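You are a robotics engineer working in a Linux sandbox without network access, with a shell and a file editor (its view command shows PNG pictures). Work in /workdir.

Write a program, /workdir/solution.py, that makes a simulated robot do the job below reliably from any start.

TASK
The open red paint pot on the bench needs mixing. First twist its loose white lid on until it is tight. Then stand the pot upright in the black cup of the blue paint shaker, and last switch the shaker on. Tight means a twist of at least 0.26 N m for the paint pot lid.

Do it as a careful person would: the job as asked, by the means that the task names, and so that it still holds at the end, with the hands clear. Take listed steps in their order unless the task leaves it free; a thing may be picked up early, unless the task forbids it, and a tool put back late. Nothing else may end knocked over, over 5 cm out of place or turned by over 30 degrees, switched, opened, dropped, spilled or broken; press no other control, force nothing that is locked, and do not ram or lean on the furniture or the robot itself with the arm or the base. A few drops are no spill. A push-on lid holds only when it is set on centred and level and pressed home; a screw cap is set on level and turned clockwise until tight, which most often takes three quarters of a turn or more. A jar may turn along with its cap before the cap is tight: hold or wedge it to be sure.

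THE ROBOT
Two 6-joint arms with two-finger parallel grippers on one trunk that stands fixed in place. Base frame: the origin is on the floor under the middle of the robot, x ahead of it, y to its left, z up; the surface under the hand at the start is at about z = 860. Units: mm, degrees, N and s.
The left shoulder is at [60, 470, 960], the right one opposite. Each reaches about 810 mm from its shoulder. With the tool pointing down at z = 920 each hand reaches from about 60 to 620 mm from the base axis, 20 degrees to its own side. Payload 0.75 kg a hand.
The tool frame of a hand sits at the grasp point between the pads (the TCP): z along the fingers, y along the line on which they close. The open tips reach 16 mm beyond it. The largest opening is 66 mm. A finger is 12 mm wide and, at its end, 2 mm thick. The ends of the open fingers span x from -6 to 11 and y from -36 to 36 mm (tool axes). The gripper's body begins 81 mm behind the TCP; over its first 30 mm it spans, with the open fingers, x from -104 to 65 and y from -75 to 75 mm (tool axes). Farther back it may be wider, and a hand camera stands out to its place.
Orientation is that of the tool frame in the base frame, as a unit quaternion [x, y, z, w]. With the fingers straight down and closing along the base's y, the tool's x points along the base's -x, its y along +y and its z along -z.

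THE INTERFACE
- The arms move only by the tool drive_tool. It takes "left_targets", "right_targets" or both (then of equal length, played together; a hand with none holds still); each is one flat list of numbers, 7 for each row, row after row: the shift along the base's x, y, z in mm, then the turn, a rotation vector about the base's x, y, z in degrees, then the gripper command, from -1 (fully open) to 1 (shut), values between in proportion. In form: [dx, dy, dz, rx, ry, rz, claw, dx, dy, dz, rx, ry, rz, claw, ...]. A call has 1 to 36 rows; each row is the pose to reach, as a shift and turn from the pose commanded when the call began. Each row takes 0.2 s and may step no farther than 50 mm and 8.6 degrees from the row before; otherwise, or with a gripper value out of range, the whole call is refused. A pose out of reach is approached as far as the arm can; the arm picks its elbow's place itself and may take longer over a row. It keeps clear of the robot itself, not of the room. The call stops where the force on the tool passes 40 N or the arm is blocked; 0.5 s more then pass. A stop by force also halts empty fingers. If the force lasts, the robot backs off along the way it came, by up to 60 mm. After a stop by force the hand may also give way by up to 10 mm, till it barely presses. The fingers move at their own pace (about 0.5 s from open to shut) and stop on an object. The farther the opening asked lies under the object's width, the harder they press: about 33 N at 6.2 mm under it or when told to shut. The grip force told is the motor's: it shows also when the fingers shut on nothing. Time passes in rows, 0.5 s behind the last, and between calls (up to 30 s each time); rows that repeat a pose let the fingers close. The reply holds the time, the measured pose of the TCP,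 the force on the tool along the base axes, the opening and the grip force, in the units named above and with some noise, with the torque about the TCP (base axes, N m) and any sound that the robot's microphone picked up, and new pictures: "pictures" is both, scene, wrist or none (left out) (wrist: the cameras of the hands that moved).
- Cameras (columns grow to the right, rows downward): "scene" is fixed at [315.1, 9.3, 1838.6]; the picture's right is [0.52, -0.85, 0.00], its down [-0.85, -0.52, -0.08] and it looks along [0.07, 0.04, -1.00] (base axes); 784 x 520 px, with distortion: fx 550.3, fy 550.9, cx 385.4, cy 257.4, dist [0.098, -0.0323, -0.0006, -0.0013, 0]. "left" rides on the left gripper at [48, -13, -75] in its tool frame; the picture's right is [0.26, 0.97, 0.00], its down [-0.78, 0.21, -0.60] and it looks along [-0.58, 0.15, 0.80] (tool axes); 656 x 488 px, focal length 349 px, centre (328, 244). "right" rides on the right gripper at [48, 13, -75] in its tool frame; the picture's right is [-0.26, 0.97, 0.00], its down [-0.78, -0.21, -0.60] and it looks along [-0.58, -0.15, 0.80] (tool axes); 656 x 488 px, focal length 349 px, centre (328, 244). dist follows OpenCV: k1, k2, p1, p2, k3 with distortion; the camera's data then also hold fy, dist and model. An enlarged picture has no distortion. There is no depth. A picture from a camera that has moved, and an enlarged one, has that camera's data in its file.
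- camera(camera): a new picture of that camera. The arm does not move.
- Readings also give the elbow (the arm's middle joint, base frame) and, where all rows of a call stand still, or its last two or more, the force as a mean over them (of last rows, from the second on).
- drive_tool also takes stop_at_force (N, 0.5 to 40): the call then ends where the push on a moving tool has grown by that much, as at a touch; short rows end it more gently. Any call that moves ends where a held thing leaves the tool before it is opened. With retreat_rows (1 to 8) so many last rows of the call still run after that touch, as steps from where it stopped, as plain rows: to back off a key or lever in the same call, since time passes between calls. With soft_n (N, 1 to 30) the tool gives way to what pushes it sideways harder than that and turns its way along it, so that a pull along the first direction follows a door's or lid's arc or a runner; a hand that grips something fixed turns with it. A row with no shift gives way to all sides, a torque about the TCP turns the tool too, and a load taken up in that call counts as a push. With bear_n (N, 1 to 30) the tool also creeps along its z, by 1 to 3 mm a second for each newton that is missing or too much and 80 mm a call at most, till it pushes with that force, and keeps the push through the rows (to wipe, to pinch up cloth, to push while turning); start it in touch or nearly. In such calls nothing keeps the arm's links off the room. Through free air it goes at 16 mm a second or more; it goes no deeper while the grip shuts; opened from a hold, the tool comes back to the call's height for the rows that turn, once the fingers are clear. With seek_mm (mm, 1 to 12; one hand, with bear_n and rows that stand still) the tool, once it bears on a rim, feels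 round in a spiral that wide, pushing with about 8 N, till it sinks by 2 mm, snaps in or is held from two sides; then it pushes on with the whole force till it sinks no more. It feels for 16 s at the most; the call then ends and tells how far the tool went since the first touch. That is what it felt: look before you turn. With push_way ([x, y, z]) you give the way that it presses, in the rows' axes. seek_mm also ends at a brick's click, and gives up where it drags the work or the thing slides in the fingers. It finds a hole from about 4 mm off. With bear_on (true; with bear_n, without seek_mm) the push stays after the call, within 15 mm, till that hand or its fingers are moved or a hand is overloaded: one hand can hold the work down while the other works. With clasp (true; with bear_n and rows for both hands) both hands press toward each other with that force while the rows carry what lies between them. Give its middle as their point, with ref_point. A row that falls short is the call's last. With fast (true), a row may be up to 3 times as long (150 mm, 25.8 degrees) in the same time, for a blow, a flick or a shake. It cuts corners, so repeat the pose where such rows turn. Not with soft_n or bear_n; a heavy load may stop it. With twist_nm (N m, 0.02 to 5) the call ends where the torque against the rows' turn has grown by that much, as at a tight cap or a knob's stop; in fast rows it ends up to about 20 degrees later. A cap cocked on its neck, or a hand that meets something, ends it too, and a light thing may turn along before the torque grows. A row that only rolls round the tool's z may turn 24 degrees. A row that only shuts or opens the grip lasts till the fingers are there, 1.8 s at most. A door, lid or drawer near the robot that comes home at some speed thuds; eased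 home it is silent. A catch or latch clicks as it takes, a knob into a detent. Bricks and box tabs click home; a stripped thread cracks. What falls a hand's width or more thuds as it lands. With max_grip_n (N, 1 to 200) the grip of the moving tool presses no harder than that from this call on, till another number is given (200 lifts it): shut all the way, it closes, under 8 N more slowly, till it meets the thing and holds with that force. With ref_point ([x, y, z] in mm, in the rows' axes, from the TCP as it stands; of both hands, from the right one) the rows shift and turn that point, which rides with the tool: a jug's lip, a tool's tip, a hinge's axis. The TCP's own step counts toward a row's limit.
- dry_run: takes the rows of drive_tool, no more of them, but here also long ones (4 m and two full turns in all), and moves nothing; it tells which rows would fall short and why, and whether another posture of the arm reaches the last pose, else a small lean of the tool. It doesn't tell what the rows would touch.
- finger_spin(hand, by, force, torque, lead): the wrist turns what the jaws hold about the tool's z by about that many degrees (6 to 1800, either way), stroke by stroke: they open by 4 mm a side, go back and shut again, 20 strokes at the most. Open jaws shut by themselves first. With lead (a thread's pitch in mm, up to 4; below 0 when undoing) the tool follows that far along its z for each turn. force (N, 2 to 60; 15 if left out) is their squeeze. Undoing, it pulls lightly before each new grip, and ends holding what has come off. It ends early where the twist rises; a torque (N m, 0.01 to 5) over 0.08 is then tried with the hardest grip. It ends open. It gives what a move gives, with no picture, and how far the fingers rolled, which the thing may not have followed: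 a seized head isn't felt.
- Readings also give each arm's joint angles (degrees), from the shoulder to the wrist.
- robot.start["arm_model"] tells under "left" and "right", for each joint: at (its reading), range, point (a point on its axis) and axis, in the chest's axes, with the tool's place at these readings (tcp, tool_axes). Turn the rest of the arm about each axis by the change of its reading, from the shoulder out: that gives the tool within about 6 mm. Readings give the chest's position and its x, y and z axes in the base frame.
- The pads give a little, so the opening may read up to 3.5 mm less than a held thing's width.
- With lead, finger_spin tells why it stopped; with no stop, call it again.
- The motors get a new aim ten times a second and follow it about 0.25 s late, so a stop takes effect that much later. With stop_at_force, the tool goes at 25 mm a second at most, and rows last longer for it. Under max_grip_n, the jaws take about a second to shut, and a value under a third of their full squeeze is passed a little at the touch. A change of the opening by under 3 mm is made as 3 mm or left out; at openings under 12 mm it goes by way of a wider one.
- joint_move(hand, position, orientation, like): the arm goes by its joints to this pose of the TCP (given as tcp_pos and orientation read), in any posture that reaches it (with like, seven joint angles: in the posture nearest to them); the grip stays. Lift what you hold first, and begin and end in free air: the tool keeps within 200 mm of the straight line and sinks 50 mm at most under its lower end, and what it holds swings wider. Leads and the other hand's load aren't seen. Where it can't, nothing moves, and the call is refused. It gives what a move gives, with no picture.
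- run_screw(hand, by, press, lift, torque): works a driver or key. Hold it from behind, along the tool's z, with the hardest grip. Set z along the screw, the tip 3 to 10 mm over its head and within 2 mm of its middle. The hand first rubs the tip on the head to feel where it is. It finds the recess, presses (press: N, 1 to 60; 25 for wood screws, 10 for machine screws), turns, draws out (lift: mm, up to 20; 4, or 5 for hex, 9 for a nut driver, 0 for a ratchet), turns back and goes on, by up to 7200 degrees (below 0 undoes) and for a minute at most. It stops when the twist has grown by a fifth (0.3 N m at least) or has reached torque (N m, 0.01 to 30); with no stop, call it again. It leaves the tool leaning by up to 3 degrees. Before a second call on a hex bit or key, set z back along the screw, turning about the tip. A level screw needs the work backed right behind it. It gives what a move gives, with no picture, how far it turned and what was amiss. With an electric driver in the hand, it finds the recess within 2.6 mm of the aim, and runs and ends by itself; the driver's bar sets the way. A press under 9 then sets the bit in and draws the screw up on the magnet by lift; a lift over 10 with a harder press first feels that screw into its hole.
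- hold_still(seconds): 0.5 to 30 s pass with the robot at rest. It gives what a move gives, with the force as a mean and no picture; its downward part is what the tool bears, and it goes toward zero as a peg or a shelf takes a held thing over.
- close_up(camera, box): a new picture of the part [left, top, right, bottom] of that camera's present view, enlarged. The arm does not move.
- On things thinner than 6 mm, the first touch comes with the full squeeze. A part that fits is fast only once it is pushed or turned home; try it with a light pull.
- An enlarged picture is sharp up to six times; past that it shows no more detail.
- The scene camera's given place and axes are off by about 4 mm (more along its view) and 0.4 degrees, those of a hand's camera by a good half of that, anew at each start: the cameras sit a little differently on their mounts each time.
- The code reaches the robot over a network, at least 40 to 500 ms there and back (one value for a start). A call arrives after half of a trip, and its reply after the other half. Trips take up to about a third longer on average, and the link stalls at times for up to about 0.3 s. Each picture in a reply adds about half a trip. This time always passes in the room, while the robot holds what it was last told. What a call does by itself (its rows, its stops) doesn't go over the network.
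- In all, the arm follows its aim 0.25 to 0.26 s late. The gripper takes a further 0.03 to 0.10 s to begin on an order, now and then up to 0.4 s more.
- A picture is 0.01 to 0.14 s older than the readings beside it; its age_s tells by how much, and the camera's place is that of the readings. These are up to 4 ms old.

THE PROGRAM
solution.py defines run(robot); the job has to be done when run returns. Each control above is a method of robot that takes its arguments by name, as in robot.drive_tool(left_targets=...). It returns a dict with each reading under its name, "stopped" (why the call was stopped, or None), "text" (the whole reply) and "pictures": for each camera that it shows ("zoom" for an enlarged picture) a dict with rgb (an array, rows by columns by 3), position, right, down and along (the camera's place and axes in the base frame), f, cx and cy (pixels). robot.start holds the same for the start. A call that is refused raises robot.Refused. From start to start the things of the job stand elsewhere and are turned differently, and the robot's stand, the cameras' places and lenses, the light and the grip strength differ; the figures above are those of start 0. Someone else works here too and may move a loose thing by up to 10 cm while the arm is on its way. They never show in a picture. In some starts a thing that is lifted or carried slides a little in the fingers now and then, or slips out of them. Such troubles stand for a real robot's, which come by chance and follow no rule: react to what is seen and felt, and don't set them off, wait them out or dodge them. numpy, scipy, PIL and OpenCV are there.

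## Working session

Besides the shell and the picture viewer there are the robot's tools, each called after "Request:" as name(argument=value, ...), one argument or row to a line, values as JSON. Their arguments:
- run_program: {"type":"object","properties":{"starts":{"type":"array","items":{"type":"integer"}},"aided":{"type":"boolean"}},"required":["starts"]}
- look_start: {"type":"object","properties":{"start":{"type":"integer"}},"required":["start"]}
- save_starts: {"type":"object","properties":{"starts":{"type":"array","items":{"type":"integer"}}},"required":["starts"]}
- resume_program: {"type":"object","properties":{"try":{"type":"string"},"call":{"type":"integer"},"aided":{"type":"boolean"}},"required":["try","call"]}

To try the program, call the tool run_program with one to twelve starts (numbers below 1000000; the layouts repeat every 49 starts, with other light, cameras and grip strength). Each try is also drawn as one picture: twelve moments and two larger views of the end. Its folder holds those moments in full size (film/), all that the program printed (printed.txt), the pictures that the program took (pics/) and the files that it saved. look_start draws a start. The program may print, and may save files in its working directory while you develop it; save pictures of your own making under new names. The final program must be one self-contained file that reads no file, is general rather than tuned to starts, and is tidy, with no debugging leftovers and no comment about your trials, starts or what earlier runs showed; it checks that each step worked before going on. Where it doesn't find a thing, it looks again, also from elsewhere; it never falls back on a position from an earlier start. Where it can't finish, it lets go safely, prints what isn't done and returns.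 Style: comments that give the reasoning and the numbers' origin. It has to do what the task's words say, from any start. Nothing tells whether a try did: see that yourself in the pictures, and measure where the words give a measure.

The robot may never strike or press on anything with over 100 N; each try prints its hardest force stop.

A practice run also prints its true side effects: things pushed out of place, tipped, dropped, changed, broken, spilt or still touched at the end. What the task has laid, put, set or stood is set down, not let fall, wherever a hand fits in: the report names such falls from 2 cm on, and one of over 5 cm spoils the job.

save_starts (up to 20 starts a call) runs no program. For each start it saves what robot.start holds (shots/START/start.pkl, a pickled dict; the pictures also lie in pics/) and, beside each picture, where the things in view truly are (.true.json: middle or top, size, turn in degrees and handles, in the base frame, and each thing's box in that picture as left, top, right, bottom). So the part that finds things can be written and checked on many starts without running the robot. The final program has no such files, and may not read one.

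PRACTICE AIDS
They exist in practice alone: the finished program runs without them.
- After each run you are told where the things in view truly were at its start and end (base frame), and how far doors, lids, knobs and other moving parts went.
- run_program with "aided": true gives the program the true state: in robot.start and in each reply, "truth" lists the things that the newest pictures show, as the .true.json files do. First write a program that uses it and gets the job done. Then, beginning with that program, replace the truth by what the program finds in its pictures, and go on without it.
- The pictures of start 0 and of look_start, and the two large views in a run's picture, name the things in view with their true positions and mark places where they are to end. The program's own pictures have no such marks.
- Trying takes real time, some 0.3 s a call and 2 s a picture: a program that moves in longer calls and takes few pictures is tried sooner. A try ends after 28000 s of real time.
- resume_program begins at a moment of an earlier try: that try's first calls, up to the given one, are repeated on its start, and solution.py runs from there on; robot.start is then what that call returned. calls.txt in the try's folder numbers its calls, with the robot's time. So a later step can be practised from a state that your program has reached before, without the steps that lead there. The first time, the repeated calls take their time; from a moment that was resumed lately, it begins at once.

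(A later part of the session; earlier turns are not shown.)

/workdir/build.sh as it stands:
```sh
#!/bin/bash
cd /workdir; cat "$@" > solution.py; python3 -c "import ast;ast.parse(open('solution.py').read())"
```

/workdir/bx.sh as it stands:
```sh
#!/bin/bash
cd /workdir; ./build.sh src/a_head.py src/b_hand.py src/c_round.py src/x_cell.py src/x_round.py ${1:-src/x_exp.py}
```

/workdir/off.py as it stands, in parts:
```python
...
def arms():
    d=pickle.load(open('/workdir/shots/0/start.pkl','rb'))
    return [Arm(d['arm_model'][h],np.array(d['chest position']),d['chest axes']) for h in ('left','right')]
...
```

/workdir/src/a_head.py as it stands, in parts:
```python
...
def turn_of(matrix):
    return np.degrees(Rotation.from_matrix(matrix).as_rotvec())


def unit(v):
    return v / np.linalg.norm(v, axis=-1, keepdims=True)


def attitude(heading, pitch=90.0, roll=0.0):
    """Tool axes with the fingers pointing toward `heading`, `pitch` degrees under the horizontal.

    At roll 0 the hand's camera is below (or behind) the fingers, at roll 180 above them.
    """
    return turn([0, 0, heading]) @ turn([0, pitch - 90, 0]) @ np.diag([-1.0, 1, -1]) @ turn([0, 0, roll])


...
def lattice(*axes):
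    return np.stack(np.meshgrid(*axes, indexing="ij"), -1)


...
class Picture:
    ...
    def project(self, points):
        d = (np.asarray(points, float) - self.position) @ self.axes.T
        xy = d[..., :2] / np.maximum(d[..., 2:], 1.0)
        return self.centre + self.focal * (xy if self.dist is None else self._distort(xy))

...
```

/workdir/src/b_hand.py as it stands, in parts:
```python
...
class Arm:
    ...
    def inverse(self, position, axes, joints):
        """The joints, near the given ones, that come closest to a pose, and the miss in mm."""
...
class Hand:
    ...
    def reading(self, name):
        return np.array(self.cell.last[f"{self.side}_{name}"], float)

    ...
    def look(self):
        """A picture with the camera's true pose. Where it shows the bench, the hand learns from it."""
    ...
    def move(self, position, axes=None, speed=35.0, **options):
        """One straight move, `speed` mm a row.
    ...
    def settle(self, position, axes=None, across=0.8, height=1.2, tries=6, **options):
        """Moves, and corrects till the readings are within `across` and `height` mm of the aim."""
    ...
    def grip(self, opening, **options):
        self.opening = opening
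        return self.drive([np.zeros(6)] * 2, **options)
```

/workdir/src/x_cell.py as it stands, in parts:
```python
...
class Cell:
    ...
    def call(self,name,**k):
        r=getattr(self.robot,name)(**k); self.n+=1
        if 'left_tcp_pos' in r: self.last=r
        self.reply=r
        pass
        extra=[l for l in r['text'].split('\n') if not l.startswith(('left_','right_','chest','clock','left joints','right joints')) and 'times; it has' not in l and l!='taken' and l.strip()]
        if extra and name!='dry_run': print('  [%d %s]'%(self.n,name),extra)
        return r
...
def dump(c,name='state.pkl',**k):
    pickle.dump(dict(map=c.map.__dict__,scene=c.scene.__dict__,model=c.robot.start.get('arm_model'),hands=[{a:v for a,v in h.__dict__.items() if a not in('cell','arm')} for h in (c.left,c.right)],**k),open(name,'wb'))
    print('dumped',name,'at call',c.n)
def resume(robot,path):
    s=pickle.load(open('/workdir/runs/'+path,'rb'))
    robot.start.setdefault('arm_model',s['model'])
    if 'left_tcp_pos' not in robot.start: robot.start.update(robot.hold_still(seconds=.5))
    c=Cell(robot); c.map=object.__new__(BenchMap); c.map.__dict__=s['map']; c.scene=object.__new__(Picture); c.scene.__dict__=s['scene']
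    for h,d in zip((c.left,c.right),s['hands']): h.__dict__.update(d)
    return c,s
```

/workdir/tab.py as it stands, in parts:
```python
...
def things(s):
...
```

```bash
cd /workdir && cat src/x_cell.py src/x_round.py src/x_exp.py off.py tab.py mont.py; ls src runs
```

```text
import pickle
DEBUG=False
np.set_printoptions(precision=1,suppress=True,linewidth=170)
class Cell:
    def __init__(self, robot):
        self.robot=robot; self.last=robot.start; self.n=0
        self.left=Hand(self,'left'); self.right=Hand(self,'right')
    def call(self,name,**k):
        r=getattr(self.robot,name)(**k); self.n+=1
        if 'left_tcp_pos' in r: self.last=r
        self.reply=r
        pass
        extra=[l for l in r['text'].split('\n') if not l.startswith(('left_','right_','chest','clock','left joints','right joints')) and 'times; it has' not in l and l!='taken' and l.strip()]
        if extra and name!='dry_run': print('  [%d %s]'%(self.n,name),extra)
        return r
    def zoom(self,X,half,cam='scene'):
        u,v=self.scene.project(X); h=half*self.scene.focal[0]/np.linalg.norm(self.scene.position-X)
        box=np.clip([u-h,v-h*.8,u+h,v+h*.8],0,np.tile(self.scene.size,2))
        return Picture(self.call('close_up',camera=cam,box=[int(a) for a in box])['pictures']['zoom'])
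    def setup(self):
        s=self.robot.start; self.scene=Picture(s['pictures']['scene'])
        for h in (self.left,self.right): print('mount',h.find_mount(Picture(s['pictures'][h.side])),h.mount)
        self.left.move(np.array([250,470,1160.]),attitude(0)); self.right.move(np.array([250,-470,1160.]),attitude(0))
        self.pics=[self.zoom(np.array([x,y,860.]),210) for x in (370,600) for y in (-100,120,340)]
        self.map=BenchMap(self.pics,(260,800),(-260,520))
def dump(c,name='state.pkl',**k):
    pickle.dump(dict(map=c.map.__dict__,scene=c.scene.__dict__,model=c.robot.start.get('arm_model'),hands=[{a:v for a,v in h.__dict__.items() if a not in('cell','arm')} for h in (c.left,c.right)],**k),open(name,'wb'))
    print('dumped',name,'at call',c.n)
def resume(robot,path):
    s=pickle.load(open('/workdir/runs/'+path,'rb'))
    robot.start.setdefault('arm_model',s['model'])
    if 'left_tcp_pos' not in robot.start: robot.start.update(robot.hold_still(seconds=.5))
    c=Cell(robot); c.map=object.__new__(BenchMap); c.map.__dict__=s['map']; c.scene=object.__new__(Picture); c.scene.__dict__=s['scene']
    for h,d in zip((c.left,c.right),s['hands']): h.__dict__.update(d)
    return c,s

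def truth_of(robot):
    T=robot.start['truth']
    lids=[t for t in T if t['name']=='paint pot lid']; pots=[t for t in T if t['name']=='paint pot']
    pot=[p for p in pots if not any(np.hypot(*np.subtract(l['centre'],p['centre'])[:2])<3 for l in lids)][0]
    lid=min(lids,key=lambda t:t['centre'][2])
    return np.array(pot['centre']),np.array(lid['centre'])
def tell(c,tag=''):
    r=c.call('camera',camera='scene')
    print(tag,[(t['name'][6:],t['centre'],t['yaw'],t['tilt']) for t in r['truth'] if t['name'] in('paint pot','paint pot lid') and np.hypot(*(np.array(t['centre'])-c.left.position)[:2])<45])

def st(c,t,h=None):
    L=h or c.left
    print(t,'pos',L.position,'z',np.degrees(L.axes[:2,2]),'J',L.joints,'F',L.reading('contact_force'),'T',L.reading('wrist_torque').round(2).tolist(),'w',L.width); tell(c,'     ')
def held(L,p,guess,radius):
    sc=lambda p,m,gap=2.:lid_score(p,m,gap,-L.axes[:,2],radius)
    m,s=fit(sc,p,L.position+L.axes@guess,3,L.axes.T)
    return L.axes.T@(m-L.position),s
def run(robot):
    c,s=resume(robot,'023_start0/s5.pkl'); L,R=c.left,c.right; off=s['off']; rad=s['rad']; D=s['D']; M=s['M']
    def lidat(p,guess): 
        return fit(lambda p,m,gap=2.:lid_score(p,m,gap,UP,rad),p,guess,5,np.eye(3))
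    p=L.look(); lid,sc=lidat(p,L.position-[0,0,10]); print(lid,sc,L.fresh)
    B=attitude(-35,35,180); seat=np.array([3.5,0,6.])
    L.move(lid+[0,0,30],attitude(-35,90,180)); print(L.joints)
    L.move(lid+[0,0,15]-B@seat,B); print(L.joints,L.miss(lid+[0,0,15]-B@seat,B))
    p=L.look(); lid,sc=lidat(p,lid); print(lid,sc,L.fresh,L.shift,turn_of(L.tilt))
    L.settle(lid-B@seat,B,speed=10); p=L.look(); lid,sc=lidat(p,lid); print(lid,sc,L.fresh,L.axes.T@(lid-L.position)); st(c,'regrip')
    L.grip(0); st(c,'shut'); R.look(); R.grip(66); A=R.axes; R.move(R.position-110*A[:,2],speed=20); st(c,'free'); R.look()
    p=L.look(); lid,sc=lidat(p,lid); off=L.axes.T@(lid-L.position); print(lid,sc,L.fresh,off)
    dump(c,'s6.pkl',off=off,rad=rad)
    cup=np.array([608,29,930.]); B=attitude(-24,35,180)
    T=cup+[0,0,42.7]-B@off
    L.move(T+[-45,20,35],B); p=L.look(); print(L.joints,L.fresh,L.shift,turn_of(L.tilt)); st(c,'near')
    c.zoom(cup,90)
    L.settle(T+[0,0,26],B); p=L.look(); print(L.joints,L.fresh,L.shift,turn_of(L.tilt)); st(c,'over')
    dump(c,'s7.pkl',off=off,rad=rad)
    L.settle(T+[0,0,22],B,height=2); print(L.lower(T[2]+2,1)); st(c,'in'); L.look()
    L.grip(50); st(c,'let go'); L.move(L.position-B[:,2]*60,speed=15); st(c,'away'); L.look()
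    c.zoom(cup,90); print([t for t in c.call('camera',camera='scene')['truth'] if 'cup' in t['name'] or t.get('centre',[0])[0]>590 and 'pot' in t['name']])
    dump(c,'s8.pkl',off=off,rad=rad)
import pickle,glob,json,os
for f in ('a_head','b_hand','c_round','d_find'):
    if os.path.exists(f'/workdir/src/{f}.py'): exec(open(f'/workdir/src/{f}.py').read())
np.set_printoptions(precision=2,suppress=True,linewidth=170)
def arms():
    d=pickle.load(open('/workdir/shots/0/start.pkl','rb'))
    return [Arm(d['arm_model'][h],np.array(d['chest position']),d['chest axes']) for h in ('left','right')]
def loadpic(path):
    path=path[:-4] if path.endswith('.png') else path
    c=json.load(open(path+'.json')); c['rgb']=cv2.imread(path+'.png')[...,::-1].copy(); return Picture(c)
import json,pickle,glob,sys,numpy as np
def things(s):
    out={}
    for c in ('scene','left','right'):
        for t in json.load(open(f'shots/{s}/pics/000_{c}.true.json'))['things']:
            p=tuple(t.get('centre',t.get('top')))
            k=(t['name'],p)
            o=out.setdefault(k,dict(t,seen=''))
            if 'box' in t: o['seen']+=c[0]
    return list(out.values())
if __name__=='__main__':
  for s in range(int(sys.argv[1]),int(sys.argv[2])):
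    T=things(s); d=pickle.load(open(f'shots/{s}/start.pkl','rb'))
    lids=[t for t in T if t['name']=='paint pot lid']
    pots=[t for t in T if t['name']=='paint pot']
    f=lambda t:'(%d,%d,%d)%s'%(*t.get('centre',t.get('top')),t['seen'])
    op=[p for p in pots if not any(abs(l['centre'][0]-p['centre'][0])+abs(l['centre'][1]-p['centre'][1])<3 for l in lids)]
    ll=[l for l in lids if l['foot_top_z'][0]<pots[0]['foot_top_z'][0]+10]
    sh=[t for t in T if t['name']=='paint shaker']
    print(s,'open',*map(f,op),'lid',*map(f,ll),'others',*[f(p) for p in pots if p not in op],'shaker',*[f(t)+str(t['yaw']) for t in sh],'L',np.round(d['left_tcp_pos']).astype(int),'R',np.round(d['right_tcp_pos']).astype(int),'cam',np.round(d['pictures']['scene']['position']).astype(int))
import cv2,sys,numpy as np
def mont(files,out,cols=3,w=520,label=True):
    ims=[]
    for f in files:
        i=cv2.imread(f) if isinstance(f,str) else f
        i=cv2.resize(i,(w,int(i.shape[0]*w/i.shape[1])),interpolation=cv2.INTER_AREA)
        if label and isinstance(f,str): cv2.putText(i,'/'.join(f.split('/')[-3::2]),(3,13),0,.42,(0,255,255),1)
        ims.append(i)
    h=max(i.shape[0] for i in ims)
    ims=[np.pad(i,((0,h-i.shape[0]),(0,0),(0,0))) for i in ims]
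    while len(ims)%cols: ims.append(ims[0]*0)
    cv2.imwrite(out,np.vstack([np.hstack(ims[r:r+cols]) for r in range(0,len(ims),cols)]))
if __name__=='__main__':
    mont(sys.argv[3:],'/workdir/pics/m.png',int(sys.argv[1]),int(sys.argv[2]))
runs:
002_start1
005_start0
006_start0
007_start0
008_start0
008_start49
009_start0
010_start0
011_start0
012_start0
013_start0
014_start0
015_start0
016_start0
017_start0
017_start105
017_start211
018_start105
018_start211
019_start105
019_start211
020_start211
021_start0
022_start0
023_start0
024_start0

src:
a_head.py
b_hand.py
c_round.py
x_cell.py
x_exp.py
x_round.py
```

```bash
cd /workdir && ls runs/024_start0 runs/024_start0/pics | head -60; tail -20 runs/024_start0/printed.txt; python3 tab.py 0 49 | cut -c1-175
```

```text
runs/024_start0:
calls.txt
film
film.png
pics
printed.txt
s6.pkl
s7.pkl
s8.pkl
solution.py

runs/024_start0/pics:
146_scene.json
146_scene.png
147_left.json
147_left.png
150_left.json
150_left.png
155_left.json
155_left.png
156_scene.json
156_scene.png
158_scene.json
158_scene.png
159_right.json
159_right.png
162_scene.json
162_scene.png
163_right.json
163_right.png
164_left.json
164_left.png
166_left.json
166_left.png
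167_scene.json
167_scene.png
168_zoom.json
168_zoom.png
175_left.json
175_left.png
176_scene.json
176_scene.png
179_scene.json
179_scene.png
180_left.json
180_left.png
182_scene.json
182_scene.png
184_scene.json
184_scene.png
185_left.json
185_left.png
186_zoom.json
186_zoom.png
187_scene.json
187_scene.png
free pos [ 331.4  143.4 1078.7] z [ 38.1 -27.1] J [  57.4  -15.6    0.   118.6  -36.2   31.4 -131.4] F [-2.4  2.9  0. ] T [-0.16, -0.16, -0.15] w 30.2
      [('pot', [337.0, 141.0, 1060.0], 137.0, 2), ('pot lid', [337.0, 140.0, 1081.0], 114.0, 2)]
[ 336.5  138.6 1078.7] 0.8286135792732239 True [4.4 0.9 5.8]
dumped s6.pkl at call 17
[  44.    30.2    0.    72.9  -33.4   30.9 -135.2] True [ -6.7 -10.5   2.2] [ 1.2 -2.4 -2.1]
near pos [ 554.5   54.1 1001.5] z [ 42.5 -18.6] J [  44.    30.2    0.    72.9  -33.4   30.9 -135.2] F [-12.6  13.3  -0.6] T [-0.27, -0.24, -0.25] w 30.2
      [('pot', [562.0, 52.0, 982.0], 149.0, 3), ('pot lid', [562.0, 52.0, 1003.0], 126.0, 3)]
[  42.1   41.5    0.    54.7  -26.4   34.9 -143.7] True [-6.7 -9.9  2.3] [ 1.3 -2.5 -1.7]
over pos [601.8  32.8 996. ] z [ 43.1 -18.9] J [  42.1   41.5    0.    54.7  -26.4   34.9 -143.7] F [ 9.2 -9.1  3.7] T [0.28, 0.29, 0.24] w 30.2
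      [('pot', [610.0, 31.0, 976.0], 149.0, 2), ('pot lid', [610.0, 30.0, 997.0], 126.0, 2)]
dumped s7.pkl at call 29
True
in pos [601.8  33.8 971.8] z [ 42.3 -17.7] J [  42.1   43.2    0.    55.1  -26.9   34.9 -143.4] F [-16.   15.8  -0.7] T [-0.24, -0.32, -0.18] w 30.2
      [('pot', [609.0, 32.0, 952.0], 149.0, 3), ('pot lid', [610.0, 31.0, 973.0], 126.0, 3)]
let go pos [602.2  34.  971.6] z [ 42.4 -17.6] J [  42.1   43.2    0.    55.1  -27.2   34.9 -143.2] F [-6.3  6.3  3.2] T [0.1, 0.16, 0.03] w 50.2
      [('pot', [609.0, 33.0, 952.0], 149.0, 0), ('pot lid', [609.0, 33.0, 973.0], 126.0, 0)]
away pos [558.4  52.1 986. ] z [ 41.4 -17.2] J [  43.8   32.8    0.    70.   -30.5   33.3 -138.5] F [ 6.5 -6.6 -2.5] T [0.13, -0.02, 0.05] w 50.2
      []
[{'name': 'paint pot', 'centre': [609.0, 33.0, 952.0], 'size': [32.0, 32.0, 44.0], 'yaw': 149.0, 'tilt': 0, 'foot_top_z': [930.0, 974.0]}, {'name': 'paint shaker cup seat', 'top': [608.0, 30.0, 930.0], 'size': [38.0, 38.0], 'yaw': -90.0}, {'name': 'paint pot lid', 'centre': [609.0, 33.0, 973.0], 'size': [30.0, 30.0, 13.0], 'yaw': 126.0, 'tilt': 0, 'foot_top_z': [967.0, 980.0]}, {'name': 'paint shaker cup', 'centre': [608.0, 30.0, 933.0], 'moves': 'slides', 'axis': [0.0, 0.0, -1.0], 'now': -0.0, 'shut_open': [0.0, 4.0]}]
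dumped s8.pkl at call 40
0 open (321,74,882)slr lid (450,200,866)sl others (332,-10,882)slr (397,80,882)slr shaker (600,30,890)slr-90.0 L [ 294  197 1116] R [ 281  -71 1115] cam [ 315    9 1839]
1 open (453,355,882)sl lid (450,200,866)sl others (365,186,882)sl (430,276,882)sl shaker L [ 312  280 1117] R [ 300 -470 1158] cam [ 626 -162 1948]
2 open (326,24,882)slr lid (450,200,866)slr others (365,-61,882)slr (430,29,882)slr shaker (600,30,890)slr-90.0 L [ 264  120 1115] R [ 285  -58 1115] cam [ 408   44 1835]
3 open (412,218,882)slr lid (500,250,866)sl others (415,107,882)sl (480,197,882)sl shaker (650,80,890)slr-90.0 L [ 306  286 1159] R [ 288  -42 1116] cam [ 397    6 1814]
4 open (303,39,882)sr lid (450,150,866)slr others (331,-60,882)sr (396,30,882)slr shaker L [ 313  167 1116] R [ 278  -84 1114] cam [ 574  -11 1815]
5 open (374,105,882)slr lid (450,200,866)sl others (430,127,882)sl (365,37,882)slr shaker (600,30,890)slr-90.0 L [ 312  168 1115] R [ 278  -82 1115] cam [ 411  123 1816]
6 open (327,215,882)slr lid (450,150,866)sl others (365,13,882)slr (430,103,882)sl shaker (600,-20,890)sr-90.0 L [ 283  214 1162] R [ 283  -63 1114] cam [ 408   19 1846]
7 open (381,144,882)slr lid (450,200,866)sl others (365,58,882)slr (430,148,882)sl shaker L [ 322  268 1116] R [ 285  -54 1114] cam [ 450  -42 1807]
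8 open (324,164,882)slr lid (450,200,866)slr others (365,52,882)slr (430,142,882)slr shaker (600,30,890)sr-90.0 L [ 310  282 1170] R [ 284  -58 1114] cam [ 304  185 1842]
9 open (300,243,882)sl lid (450,150,866)sl others shaker L [ 308  283 1175] R [ 300 -470 1158] cam [ 168 -205 1907]
10 open (428,97,882)s lid (450,200,866)slr others (365,-179,882)sr (430,-89,882)sr shaker (600,30,890)slr-90.0 L [ 286  210 1116] R [ 283  -65 1114] cam [ 630   77 1766]
11 open (420,183,882)sl lid (500,250,866)sl others (480,98,882)s (415,8,882)sl shaker L [ 316  274 1116] R [ 300 -470 1158] cam [ 613 -107 1900]
12 open (337,170,882)slr lid (450,150,866)slr others (336,-60,882)lr (401,30,882)slr shaker (600,-20,890)slr-90.0 L [ 290  203 1116] R [ 284  -60 1114] cam [ 284  -87 1825]
13 open (374,213,882)slr lid (500,200,866)sl others (415,48,882)slr (480,138,882)sl shaker (650,30,890)slr-90.0 L [ 292  202 1115] R [ 285  -54 1114] cam [ 386   27 1840]
14 open (481,135,882)sl lid (450,200,866)sl others (365,-65,882)slr (430,25,882)sr shaker (600,30,890)slr-90.0 L [ 295  196 1116] R [ 279  -82 1115] cam [ 558  -44 1770]
15 open (492,209,882)sl lid (450,150,866)sl others (415,-60,882)slr (480,30,882)sr shaker L [ 288  207 1116] R [ 279  -80 1114] cam [ 238   21 1781]
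16 open (301,52,882)slr lid (450,200,866)sl others (365,-39,882)slr (430,51,882)sr shaker (600,30,890)slr-90.0 L [ 298  193 1116] R [ 287  -43 1114] cam [ 408  105 1848]
17 open (392,134,882)slr lid (450,200,866)slr others (314,-10,882)slr (379,80,882)slr shaker (600,30,890)slr-90.0 L [ 308  176 1116] R [ 288  -37 1115] cam [ 608   55 1781]
18 open (410,103,882)slr lid (450,200,866)slr others (406,-10,882)slr (471,80,882)sl shaker (600,30,890)slr-90.0 L [ 298  191 1116] R [ 277  -87 1115] cam [ 461  217 1786]
19 open (504,183,882)s lid (450,250,866)sl others (482,130,882)sl (417,40,882)s shaker L [ 335  318 1116] R [ 301 -470 1158] cam [ 740    6 1874]
20 open (375,216,882)sl lid (450,200,866)slr others (365,-38,882)slr (430,52,882)s shaker (600,30,890)slr-90.0 L [ 271  229 1142] R [ 283  -64 1114] cam [ 440   58 1818]
21 open (503,160,882)sl lid (450,200,866)sl others (415,-10,882)slr (480,80,882)sl shaker (600,30,890)slr-90.0 L [ 284  213 1147] R [ 283  -62 1115] cam [ 554   65 1767]
22 open (306,233,882)sl lid (450,150,866)sl others (365,-3,882)slr (430,87,882)s shaker (600,-20,890)sr-90.0 L [ 269  231 1154] R [ 283  -60 1114] cam [ 570  -99 1805]
23 open (344,129,882)slr lid (450,150,866)sl others (365,-93,882)slr (430,-3,882)slr shaker (600,-20,890)slr-90.0 L [ 310  172 1115] R [ 284  -60 1114] cam [ 496  -12 1823]
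24 open (309,185,882)sl lid (450,150,866)sl others (430,66,882)sl (365,-24,882)sl shaker L [ 307  178 1115] R [ 300 -470 1158] cam [ 279 -214 1917]
25 open (503,133,882)sl lid (500,200,866)sl others (415,-58,882)slr (480,32,882)sr shaker (650,30,890)slr-90.0 L [ 310  172 1115] R [ 282  -66 1114] cam [ 538   71 1786]
26 open (328,106,882)slr lid (450,150,866)sl others (365,-96,882)slr (430,-6,882)sr shaker (600,-20,890)slr-90.0 L [ 313  167 1116] R [ 283  -64 1114] cam [ 619  156 1789]
27 open (377,245,882)sl lid (500,200,866)sl others (415,33,882)sl (480,123,882)s shaker L [ 334  253 1116] R [ 286  -50 1114] cam [ 619  243 1800]
28 open (395,243,882)sl lid (500,200,866)sl others (415,40,882)sl (480,130,882)s shaker L [ 310  281 1174] R [ 283  -61 1114] cam [ 574  325 1790]
29 open (307,258,882)sl lid (450,250,866)sl others (393,130,882)sl (328,40,882)sl shaker L [ 296  296 1164] R [ 300 -470 1158] cam [ 671  -39 1854]
30 open (379,185,882)slr lid (450,200,866)sl others (365,50,882)slr (430,140,882)sl shaker (600,30,890)slr-90.0 L [ 273  225 1145] R [ 287  -47 1114] cam [ 526  105 1807]
31 open (549,180,882)sl lid (500,200,866)sl others (464,-10,882)sr (529,80,882)sl shaker (650,30,890)slr-90.0 L [ 312  170 1116] R [ 281  -74 1114] cam [ 757   80 1726]
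32 open (334,68,882)slr lid (450,200,866)slr others (365,-176,882)sr (430,-86,882)sr shaker (600,30,890)slr-90.0 L [ 312  168 1116] R [ 281  -74 1115] cam [ 595  -78 1784]
33 open (311,390,882)sl lid (450,250,866)sl others (430,185,882)sl shaker L [ 360  364 1117] R [ 300 -470 1159] cam [  93 -136 1949]
34 open (317,255,882)sl lid (450,200,866)sl others (430,125,882)sl (365,35,882)sl shaker L [ 310  282 1142] R [ 301 -470 1158] cam [ 663 -186 1861]
35 open (317,188,882)sl lid (450,200,866)sl others (430,39,882)s (365,-51,882)s shaker L [ 287  208 1116] R [ 300 -471 1158] cam [ 467 -303 1882]
36 open (317,106,882)slr lid (450,200,866)sl others (315,-10,882)sr (380,80,882)slr shaker L [ 322  268 1116] R [ 285  -53 1115] cam [ 345  172 1846]
37 open (371,106,882)sl lid (450,250,866)sl others (480,130,882)s (415,40,882)sl shaker L [ 329  299 1116] R [ 300 -470 1158] cam [ 655  -24 1874]
38 open (397,136,882)sl lid (450,200,866)sl others (398,80,882)sl shaker L [ 364  313 1116] R [ 300 -470 1158] cam [ 471   95 1910]
39 open (312,68,882)slr lid (450,150,866)slr others (365,-108,882)slr (430,-18,882)slr shaker (600,-20,890)slr-90.0 L [ 296  194 1156] R [ 279  -79 1115] cam [ 538   75 1829]
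40 open (377,206,882)sl lid (450,200,866)sl others (430,132,882)sl (365,42,882)sl shaker L [ 288  206 1116] R [ 301 -470 1158] cam [  65 -213 1838]
41 open (356,232,882)sl lid (450,200,866)sl others (312,-10,882)slr (377,80,882)slr shaker (600,30,890)slr-90.0 L [ 286  210 1116] R [ 286  -53 1114] cam [ 587   64 1798]
42 open (329,179,882)slr lid (450,250,866)sl others (430,202,882)slr (365,112,882)slr shaker L [ 319  270 1116] R [ 288  -39 1114] cam [ 289   19 1826]
43 open (383,83,882)slr lid (450,150,866)sl others (332,-60,882)slr (397,30,882)sl shaker (600,-20,890)slr-90.0 L [ 300  189 1155] R [ 270 -106 1115] cam [ 632   60 1779]
44 open (323,206,882)sl lid (450,200,866)sl others (335,-10,882)sr (400,80,882)sl shaker L [ 331  257 1116] R [ 286  -53 1114] cam [ -61  -36 2106]
45 open (320,202,882)slr lid (450,200,866)sl others (320,-10,882)slr (385,80,882)sr shaker (600,30,890)slr-90.0 L [ 285  211 1116] R [ 286  -49 1114] cam [ 611  140 1796]
46 open (429,243,882)sl lid (500,200,866)sl others (415,49,882)sl (480,139,882)s shaker L [ 306  286 1170] R [ 284  -59 1115] cam [ 542  164 1817]
47 open (422,155,882)slr lid (450,200,866)sl others (325,-10,882)slr (390,80,882)slr shaker (600,30,890)slr-90.0 L [ 295  197 1116] R [ 278  -82 1115] cam [ 653  164 1747]
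48 open (328,168,882)slr lid (450,200,866)slr others (324,-10,882)slr (389,80,882)slr shaker (600,30,890)slr-90.0 L [ 296  196 1116] R [ 282  -66 1115] cam [ 573   80 1806]
```

View /workdir/start0/pics/000_scene.png

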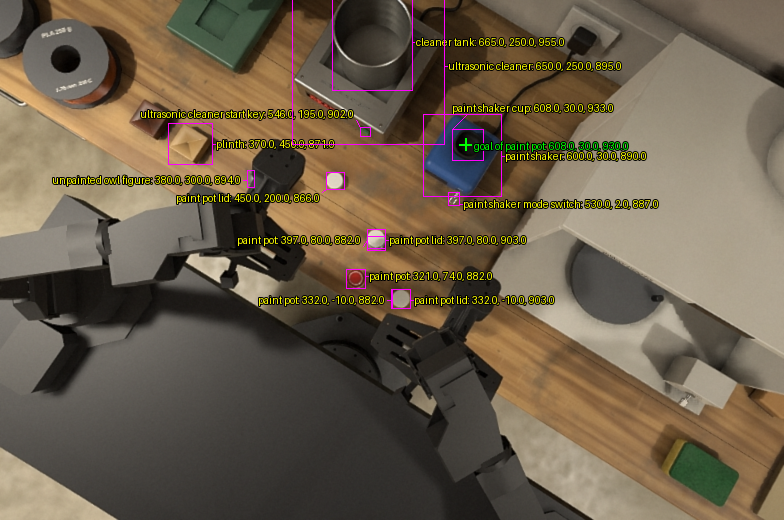

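```bash
cd /workdir && python3 mont.py 2 760 runs/024_start0/pics/185_left.png runs/024_start0/pics/186_zoom.png && python3 - <<'E'
from tab import *
for s in (0,3,6):
  for t in things(s):
    if 'shaker' in t['name']: print(s,t)
E
```

```text
0 {'name': 'paint shaker cup seat', 'top': [608.0, 30.0, 930.0], 'size': [38.0, 38.0], 'yaw': -90.0, 'seen': ''}
0 {'name': 'paint shaker mode switch', 'centre': [530.0, 2.0, 887.0], 'moves': 'turns', 'axis': [0.0, 1.0, 0.0], 'pivot': [545.0, 2.0, 893.0], 'now': -0.0, 'shut_open': [0.0, 40.0], 'box': [448, 192, 459, 205], 'seen': 'sr'}
0 {'name': 'paint shaker cup', 'centre': [608.0, 30.0, 933.0], 'moves': 'slides', 'axis': [0.0, 0.0, -1.0], 'now': -0.0, 'shut_open': [0.0, 4.0], 'box': [452, 129, 483, 160], 'seen': 'slr'}
0 {'name': 'paint shaker', 'centre': [600.0, 30.0, 890.0], 'size': [100.0, 110.0, 60.0], 'yaw': -90.0, 'tilt': 0, 'foot_top_z': [860.0, 920.0], 'box': [423, 114, 501, 196], 'seen': 'slr'}
3 {'name': 'paint shaker cup seat', 'top': [658.0, 80.0, 930.0], 'size': [38.0, 38.0], 'yaw': -90.0, 'seen': ''}
3 {'name': 'paint shaker mode switch', 'centre': [580.0, 52.0, 887.0], 'moves': 'turns', 'axis': [0.0, 1.0, 0.0], 'pivot': [595.0, 52.0, 893.0], 'now': -0.0, 'shut_open': [0.0, 40.0], 'box': [495, 288, 513, 299], 'seen': 'sr'}
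3 {'name': 'paint shaker cup', 'centre': [658.0, 80.0, 933.0], 'moves': 'slides', 'axis': [0.0, 0.0, -1.0], 'now': -0.0, 'shut_open': [0.0, 4.0], 'box': [539, 230, 579, 268], 'seen': 'slr'}
3 {'name': 'paint shaker', 'centre': [650.0, 80.0, 890.0], 'size': [100.0, 110.0, 60.0], 'yaw': -90.0, 'tilt': 0, 'foot_top_z': [860.0, 920.0], 'box': [495, 210, 597, 303], 'seen': 'slr'}
6 {'name': 'paint shaker cup seat', 'top': [608.0, -20.0, 930.0], 'size': [38.0, 38.0], 'yaw': -90.0, 'seen': ''}
6 {'name': 'paint shaker mode switch', 'centre': [530.0, -48.0, 887.0], 'moves': 'turns', 'axis': [0.0, 1.0, 0.0], 'pivot': [545.0, -48.0, 893.0], 'now': -0.0, 'shut_open': [0.0, 40.0], 'box': [414, 369, 428, 381], 'seen': 'sr'}
6 {'name': 'paint shaker cup', 'centre': [608.0, -20.0, 933.0], 'moves': 'slides', 'axis': [0.0, 0.0, -1.0], 'now': -0.0, 'shut_open': [0.0, 4.0], 'box': [457, 377, 490, 411], 'seen': 'slr'}
6 {'name': 'paint shaker', 'centre': [600.0, -20.0, 890.0], 'size': [100.0, 110.0, 60.0], 'yaw': -90.0, 'tilt': 0, 'foot_top_z': [860.0, 920.0], 'box': [423, 345, 509, 431], 'seen': 'sr'}
```

View /workdir/pics/m.png

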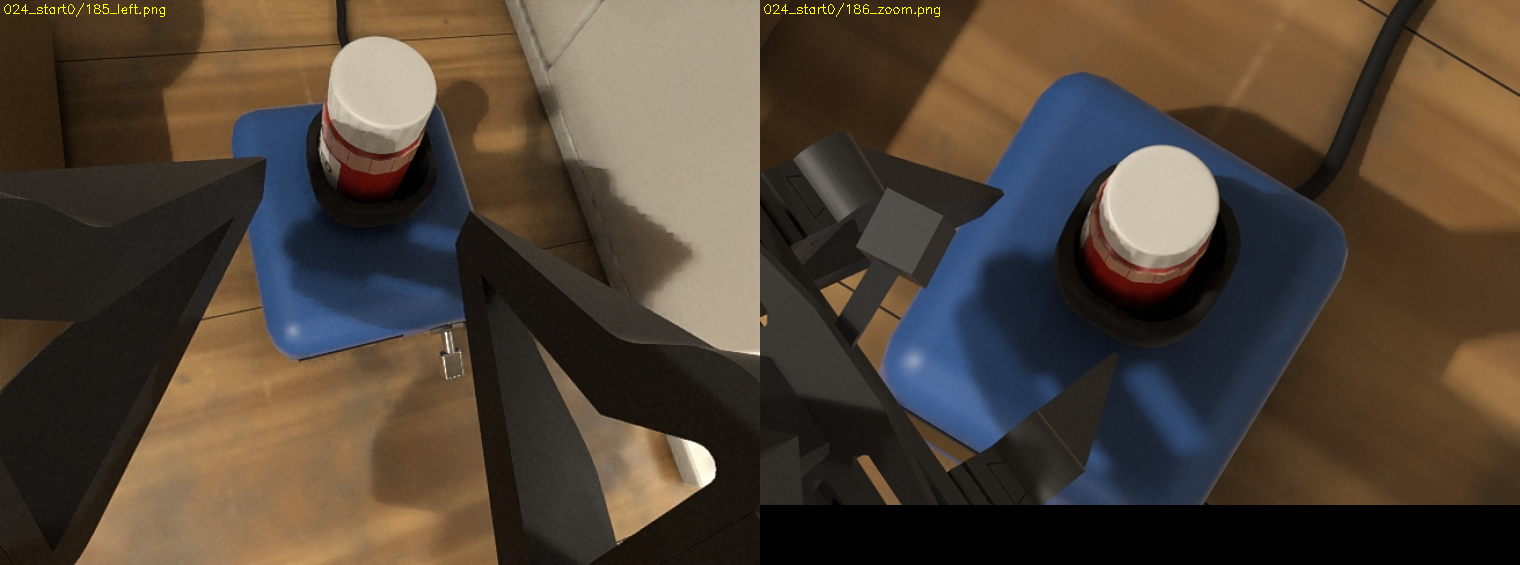

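```bash
cd /workdir && cat > t_sw.py <<'E'
exec(open('off.py').read())
L,R=arms()
print(L.limits.T)
def sw_axes(h,p):
    z=attitude(h,p)[:,2]; y=unit(np.array([0,1,0.])-z*z[1]); return np.stack([np.cross(y,z),y,z],1)
box=lattice([-104,65],[-75,75],[-81,-111]).reshape(-1,3)
for P in ([525,2,884],[575,52,884],[525,-48,884]):
  for h in (-20,-35,-50):
    for p in (50,55,60,65):
        A=sw_axes(h,p); j,m=L.inverse(np.array(P,float),A,np.array([40,40,0,60,0,60,40.]))
        b=box@A.T+P
        print(P,h,p,'miss %.1f'%m,j.round(),'off y %.0f'%np.degrees(np.arccos(A[1,1])),'low',b[b[:,2].argmin()].round())
E
python3 t_sw.py
```

```text
[[-175. -104.    0.    2. -175. -105. -175.]
 [ 175.   70.    0.  178.  175.  126.  175.]]
[525, 2, 884] -20 50 miss 0.0 [ 51.  47.   0.  60. -30.  42.  63.] off y 13 low [435.  93. 893.]
[525, 2, 884] -20 55 miss 0.0 [ 50.  49.   0.  53. -23.  49.  57.] off y 11 low [435.  91. 902.]
[525, 2, 884] -20 60 miss 0.0 [ 49.  52.   0.  45. -17.  57.  53.] off y 10 low [436.  90. 912.]
[525, 2, 884] -20 65 miss 0.0 [ 49.  57.   0.  34. -13.  67.  50.] off y 8 low [438.  88. 921.]
[525, 2, 884] -35 50 miss 0.0 [ 48.  44.   0.  65. -15.  33.  51.] off y 22 low [444. 102. 886.]
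[525, 2, 884] -35 55 miss 0.0 [ 47.  46.   0.  59. -11.  41.  48.] off y 19 low [443.  99. 897.]
[525, 2, 884] -35 60 miss 0.0 [47. 49.  0. 51. -8. 51. 46.] off y 17 low [442.  97. 907.]
[525, 2, 884] -35 65 miss 0.0 [47. 54.  0. 40. -6. 61. 46.] off y 14 low [443.  94. 917.]
[525, 2, 884] -50 50 miss 0.0 [44. 43.  0. 66.  8. 31. 31.] off y 29 low [452. 107. 883.]
[525, 2, 884] -50 55 miss 0.0 [44. 46.  0. 60.  5. 40. 35.] off y 26 low [449. 105. 894.]
[525, 2, 884] -50 60 miss 0.0 [44. 49.  0. 52.  4. 50. 39.] off y 23 low [448. 102. 905.]
[525, 2, 884] -50 65 miss 0.0 [44. 54.  0. 41.  3. 60. 41.] off y 19 low [448.  99. 915.]
[575, 52, 884] -20 50 miss 0.0 [ 43.  46.   0.  61. -25.  38.  54.] off y 13 low [485. 143. 893.]
[575, 52, 884] -20 55 miss 0.0 [ 43.  48.   0.  54. -18.  46.  49.] off y 11 low [485. 141. 902.]
[575, 52, 884] -20 60 miss 0.0 [ 42.  52.   0.  46. -13.  55.  45.] off y 10 low [486. 140. 912.]
[575, 52, 884] -20 65 miss 0.0 [ 42.  57.   0.  34. -10.  66.  42.] off y 8 low [488. 138. 921.]
[575, 52, 884] -35 50 miss 0.0 [40. 44.  0. 65. -6. 31. 37.] off y 22 low [494. 152. 886.]
[575, 52, 884] -35 55 miss 0.0 [40. 47.  0. 58. -4. 41. 37.] off y 19 low [493. 149. 897.]
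[575, 52, 884] -35 60 miss 0.0 [40. 50.  0. 50. -3. 51. 37.] off y 17 low [492. 147. 907.]
[575, 52, 884] -35 65 miss 0.0 [40. 55.  0. 39. -2. 62. 38.] off y 14 low [493. 144. 917.]
[575, 52, 884] -50 50 miss 0.0 [36. 45.  0. 64. 16. 33. 19.] off y 29 low [502. 157. 883.]
[575, 52, 884] -50 55 miss 0.0 [37. 47.  0. 57. 11. 42. 25.] off y 26 low [499. 155. 894.]
[575, 52, 884] -50 60 miss 0.0 [37. 51.  0. 49.  8. 52. 30.] off y 23 low [498. 152. 905.]
[575, 52, 884] -50 65 miss 0.0 [37. 56.  0. 37.  6. 63. 33.] off y 19 low [498. 149. 915.]
[525, -48, 884] -20 50 miss 0.0 [ 54.  59.   0.  36. -27.  53.  60.] off y 13 low [435.  43. 893.]
[525, -48, 884] -20 55 miss 0.0 [ 53.  66.   0.  20. -20.  65.  54.] off y 11 low [435.  41. 902.]
[525, -48, 884] -20 60 miss 39.8 [ 52.  66.   0.  16. -16.  70.  52.] off y 10 low [436.  40. 912.]
[525, -48, 884] -20 65 miss 50.4 [ 52.  65.   0.  14. -13.  75.  50.] off y 8 low [438.  38. 921.]
[525, -48, 884] -35 50 miss 0.0 [ 51.  54.   0.  47. -15.  42.  52.] off y 22 low [444.  52. 886.]
[525, -48, 884] -35 55 miss 0.0 [ 51.  58.   0.  36. -11.  53.  50.] off y 19 low [443.  49. 897.]
[525, -48, 884] -35 60 miss 1.0 [50. 70.  0. 11. -8. 70. 47.] off y 17 low [442.  47. 907.]
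[525, -48, 884] -35 65 miss 47.4 [50. 65.  0. 14. -6. 73. 48.] off y 14 low [443.  44. 917.]
[525, -48, 884] -50 50 miss 0.0 [48. 52.  0. 49.  2. 39. 39.] off y 29 low [452.  57. 883.]
[525, -48, 884] -50 55 miss 0.0 [48. 57.  0. 39.  2. 50. 41.] off y 26 low [449.  55. 894.]
[525, -48, 884] -50 60 miss 0.0 [48. 65.  0. 20.  1. 65. 43.] off y 23 low [448.  52. 905.]
[525, -48, 884] -50 65 miss 45.5 [48. 66.  0. 14.  1. 72. 45.] off y 19 low [448.  49. 915.]
```

```bash
cd /workdir && ls runs/024_start0/film | head -20; python3 - <<'E'
from tab import *
import collections
c=collections.Counter()
for s in range(49):
  for t in things(s):
    if 'cup seat' in t['name']: c[tuple(t['top'])+(t['yaw'],)]+=1
print(c)
E
```

```text
00_97s.png
01_109s.png
02_115s.png
03_130s.png
04_145s.png
05_157s.png
06_160s.png
07_166s.png
08_178s.png
09_183s.png
10_185s.png
11_186s.png
Counter({(608.0, 30.0, 930.0, -90.0): 25, (608.0, -20.0, 930.0, -90.0): 11, (658.0, 30.0, 930.0, -90.0): 6, (608.0, 80.0, 930.0, -90.0): 5, (658.0, 80.0, 930.0, -90.0): 2})
```

```bash
cd /workdir && tail -3 runs/024_start0/calls.txt | cut -c1-150 && cat > src/x_exp.py <<'E'

def sw_axes(h,p):
    z=attitude(h,p)[:,2]; y=unit(np.array([0,1,0.])-z*z[1]); return np.stack([np.cross(y,z),y,z],1)
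def sw(c,tag):
    r=c.call('camera',camera='scene'); L=c.left
    print(tag,'pos',L.position,'J',L.joints,'F',L.reading('contact_force'),'w',L.width,[(t['now'],t['centre']) for t in r['truth'] if 'mode switch' in t['name']])
def run(robot):
    c,s=resume(robot,'024_start0/s8.pkl'); L,R=c.left,c.right
    P=np.array([524.5,2,885.]); A=sw_axes(-30,58); seat=np.array([4,0,10.])
    T=P-A@seat
    L.move(L.position+[-50,0,30]); L.opening=34
    L.move(T+[-50,20,110],attitude(-30,90,90)); print(L.joints)
    L.move(T+[-50,20,110],attitude(-30,70,0)); print(L.joints)
    L.move(T+[-30,0,50],A); p=L.look(); print(L.joints,L.fresh,L.shift,turn_of(L.tilt))
    u,v=p.project(P); c.call('close_up',camera='left',box=[int(u-130),int(v-110),int(u+80),int(v+50)])
    L.settle(T+[-8,0,20],A); p=L.look(); print(L.joints,L.fresh,L.shift,turn_of(L.tilt),p.project(P))
    dump(c,'s9.pkl')
    L.settle(T,A,speed=10); p=L.look(); print(L.joints,L.fresh,L.shift,turn_of(L.tilt),p.project(P)); sw(c,'at')
    L.grip(0,max_grip_n=10); sw(c,'shut'); L.look()
    for k in range(5):
        L.move(L.position+[0,0,4]); sw(c,'up')
    L.look(); L.grip(34); sw(c,'open'); L.move(T+[-30,0,50],A); p=L.look(); sw(c,'away')
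    u,v=p.project(P); c.call('close_up',camera='left',box=[int(u-130),int(v-110),int(u+80),int(v+50)])
    print(c.call('hold_still',seconds=2)['text']); print({k:v for k,v in c.last.items() if k not in('text','pictures','truth')})
E
./bx.sh
```

```text
157 185.5 s camera
158 185.7 s close_up
159 185.8 s camera
```

Request:
resume_program(
  try="024_start0",
  call=159,
  aided=true,
)

```text
start 0: the program ran to its end; ended at 227 s after 42 calls; force stops 5, the hardest at 40 N; side effects: none; picture: runs/025_start0/film.png
truly, at the start (base frame, mm): paint pot middle [321.0, 74.0, 882.0], turned -69.0 degrees; paint shaker cup seat top [608.0, 30.0, 930.0], turned -90.0 degrees; paint shaker mode switch middle [530.0, 2.0, 887.0], turned to -0.0 degrees (shut 0.0, open 40.0); paint pot lid middle [332.0, -10.0, 903.0], turned -60.0 degrees; unpainted cat figure middle [350.0, -120.0, 892.0], turned -80.0 degrees; paint pot middle [332.0, -10.0, 882.0], turned -60.0 degrees; unpainted owl figure middle [380.0, 300.0, 894.0], turned -90.0 degrees; paint pot lid middle [397.0, 80.0, 903.0], turned -85.0 degrees; paint pot middle [397.0, 80.0, 882.0], turned -85.0 degrees; paint pot lid middle [450.0, 200.0, 866.0], turned 180.0 degrees; ultrasonic cleaner start key middle [546.0, 195.0, 902.0], slid to -0.0 (shut 0.0, open 3.0); plinth middle [370.0, 450.0, 871.0], turned -90.0 degrees; paint shaker cup middle [608.0, 30.0, 933.0], slid to -0.0 (shut 0.0, open 4.0); paint shaker middle [600.0, 30.0, 890.0], turned -90.0 degrees; cleaner tank middle [665.0, 250.0, 955.0], turned -180.0 degrees; ultrasonic cleaner middle [650.0, 250.0, 895.0], turned -90.0 degrees
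truly, at the end (base frame, mm): paint pot middle [609.0, 27.0, 952.0], turned 145.0 degrees; paint shaker cup seat top [607.0, 27.0, 930.0], turned -91.0 degrees; paint shaker mode switch middle [528.0, 3.0, 899.0], turned to 39.9 degrees (shut 0.0, open 40.0); paint shaker middle [599.0, 30.0, 890.0], turned -91.0 degrees; paint shaker cup middle [607.0, 27.0, 933.0], slid to 0.1 (shut 0.0, open 4.0); paint pot lid middle [609.0, 27.0, 973.0], turned 122.0 degrees; paint pot lid middle [397.0, 80.0, 903.0], turned -85.0 degrees; paint pot middle [397.0, 80.0, 882.0], turned -85.0 degrees; paint pot lid middle [332.0, -10.0, 903.0], turned -60.0 degrees; paint pot middle [332.0, -10.0, 882.0], turned -60.0 degrees; ultrasonic cleaner start key middle [546.0, 195.0, 902.0], slid to -0.0 (shut 0.0, open 3.0); figure bench second top drawer middle [484.0, -117.0, 692.0], slid to 0.0 (shut 0.0, open 400.0); paint shaker cord middle [767.0, -16.0, 873.0]; ultrasonic cleaner middle [650.0, 250.0, 895.0], turned -90.0 degrees; cleaner tank middle [665.0, 250.0, 955.0], turned -180.0 degrees; spray booth turntable middle [560.0, -311.0, 880.0], turned to 0.0 degrees (shut 0.0, open 360.0)
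truly, parts that move: paint shaker mode switch turns from 0 (shut) to 40 (open) degrees: -0 at the start, -0 to 40 on the way, 39.9 at the end; ultrasonic cleaner start key slides from 0 (shut) to 3 (open) mm: -0 at the start, -0 to -0 on the way, -0 at the end; paint shaker cup slides from 0 (shut) to 4 (open) mm: -0 at the start, -0 to 1.1 on the way, 0.1 at the end; figure bench second top drawer slides from 0 (shut) to 400 (open) mm: 0 at the start, 0 to 0 on the way, 0 at the end; paint shaker shaft slides from -3 (shut) to 3 (open) mm: 0 at the start, 0 to 0 on the way, 0 at the end; spray booth turntable turns from 0 (shut) to 360 (open) degrees: 0 at the start, 0 to 0 on the way, 0 at the end
'stops so far: 5, the hardest at 40 N']
up pos [518.8   5.3 896.1] J [44.  37.4  0.  83.4  9.5  4.5 23.1] F [  4.5  -5.  -12.9] w 14.2 [(20.0, [527.0, 3.0, 893.0])]
  [36 drive_tool] ['heard: click', 'stops so far: 5, the hardest at 40 N']
open pos [518.2   3.  904.8] J [44.3 36.6  0.  83.4  7.7  4.4 24.1] F [ 6.3 -4.  -6.9] w 34.2 [(40.0, [528.0, 3.0, 899.0])]
  [38 drive_tool] ["left hand out of reach, approached as far as the arm can: row 1 (row 1: the arm can't take that pose from this posture; short by 8.0 mm and 6.0 degrees)", 'stops so far: 5, the hardest at 40 N']
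away pos [516.6   2.8 908. ] J [44.3 36.4  0.  83.3 13.8  4.4 18.2] F [11.4 -8.9 -5.6] w 34.2 [(39.9, [528.0, 3.0, 899.0])]
  [42 hold_still] ['stops so far: 5, the hardest at 40 N']
clock: 227.2
left_tcp_pos: [524.4, 12.4, 906.8]
left_orientation: [0.097, 0.877, -0.297, 0.365]
left_contact_force: [9.1, -7.9, -6.6]
left_mean force: [9.91, -8.54, -6.11]
left_wrist_torque: [0.27, 0.28, -0.11]
left_width: 34.2
left_finger_force: 0.1
left_joint angles: [44.3, 36.3, 0.0, 83.4, 13.9, 4.3, 18.2]
left_elbow: [221.9, 312.9, 1166.0]
right_tcp_pos: [357.3, 2.1, 1068.7]
right_orientation: [0.553, 0.419, 0.573, -0.436]
right_contact_force: [-0.5, 0.0, 0.3]
right_mean force: [-0.33, -0.5, 0.27]
right_wrist_torque: [0.02, -0.04, -0.02]
right_width: 66.0
right_finger_force: 0.2
right_joint angles: [49.0, 13.6, 0.0, 112.4, 142.6, 44.9, 29.6]
right_elbow: [144.0, -373.0, 1237.9]
chest position: [0.0, 0.2, 959.9]
chest axes: [[1.0, 0.0, 0.0], [0.0, 1.0, 0.0], [0.0, 0.0, 1.0]]
stops so far: 5, the hardest at 40 N
{'stopped': None, 'clock': 227.2, 'left_tcp_pos': [524.4, 12.4, 906.8], 'left_orientation': [0.097, 0.877, -0.297, 0.365], 'left_contact_force': [9.1, -7.9, -6.6], 'left_mean force': [9.91, -8.54, -6.11], 'left_wrist_torque': [0.27, 0.28, -0.11], 'left_width': 34.2, 'left_finger_force': 0.1, 'left_joint angles': [44.3, 36.3, 0.0, 83.4, 13.9, 4.3, 18.2], 'left_elbow': [221.9, 312.9, 1166.0], 'right_tcp_pos': [357.3, 2.1, 1068.7], 'right_orientation': [0.553, 0.419, 0.573, -0.436], 'right_contact_force': [-0.5, 0.0, 0.3], 'right_mean force': [-0.33, -0.5, 0.27], 'right_wrist_torque': [0.02, -0.04, -0.02], 'right_width': 66.0, 'right_finger_force': 0.2, 'right_joint angles': [49.0, 13.6, 0.0, 112.4, 142.6, 44.9, 29.6], 'right_elbow': [144.0, -373.0, 1237.9], 'chest position': [0.0, 0.2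, 959.9], 'chest axes': [[1.0, 0.0, 0.0], [0.0, 1.0, 0.0], [0.0, 0.0, 1.0]], 'stops so far': '5, the hardest at 40 N'}
```

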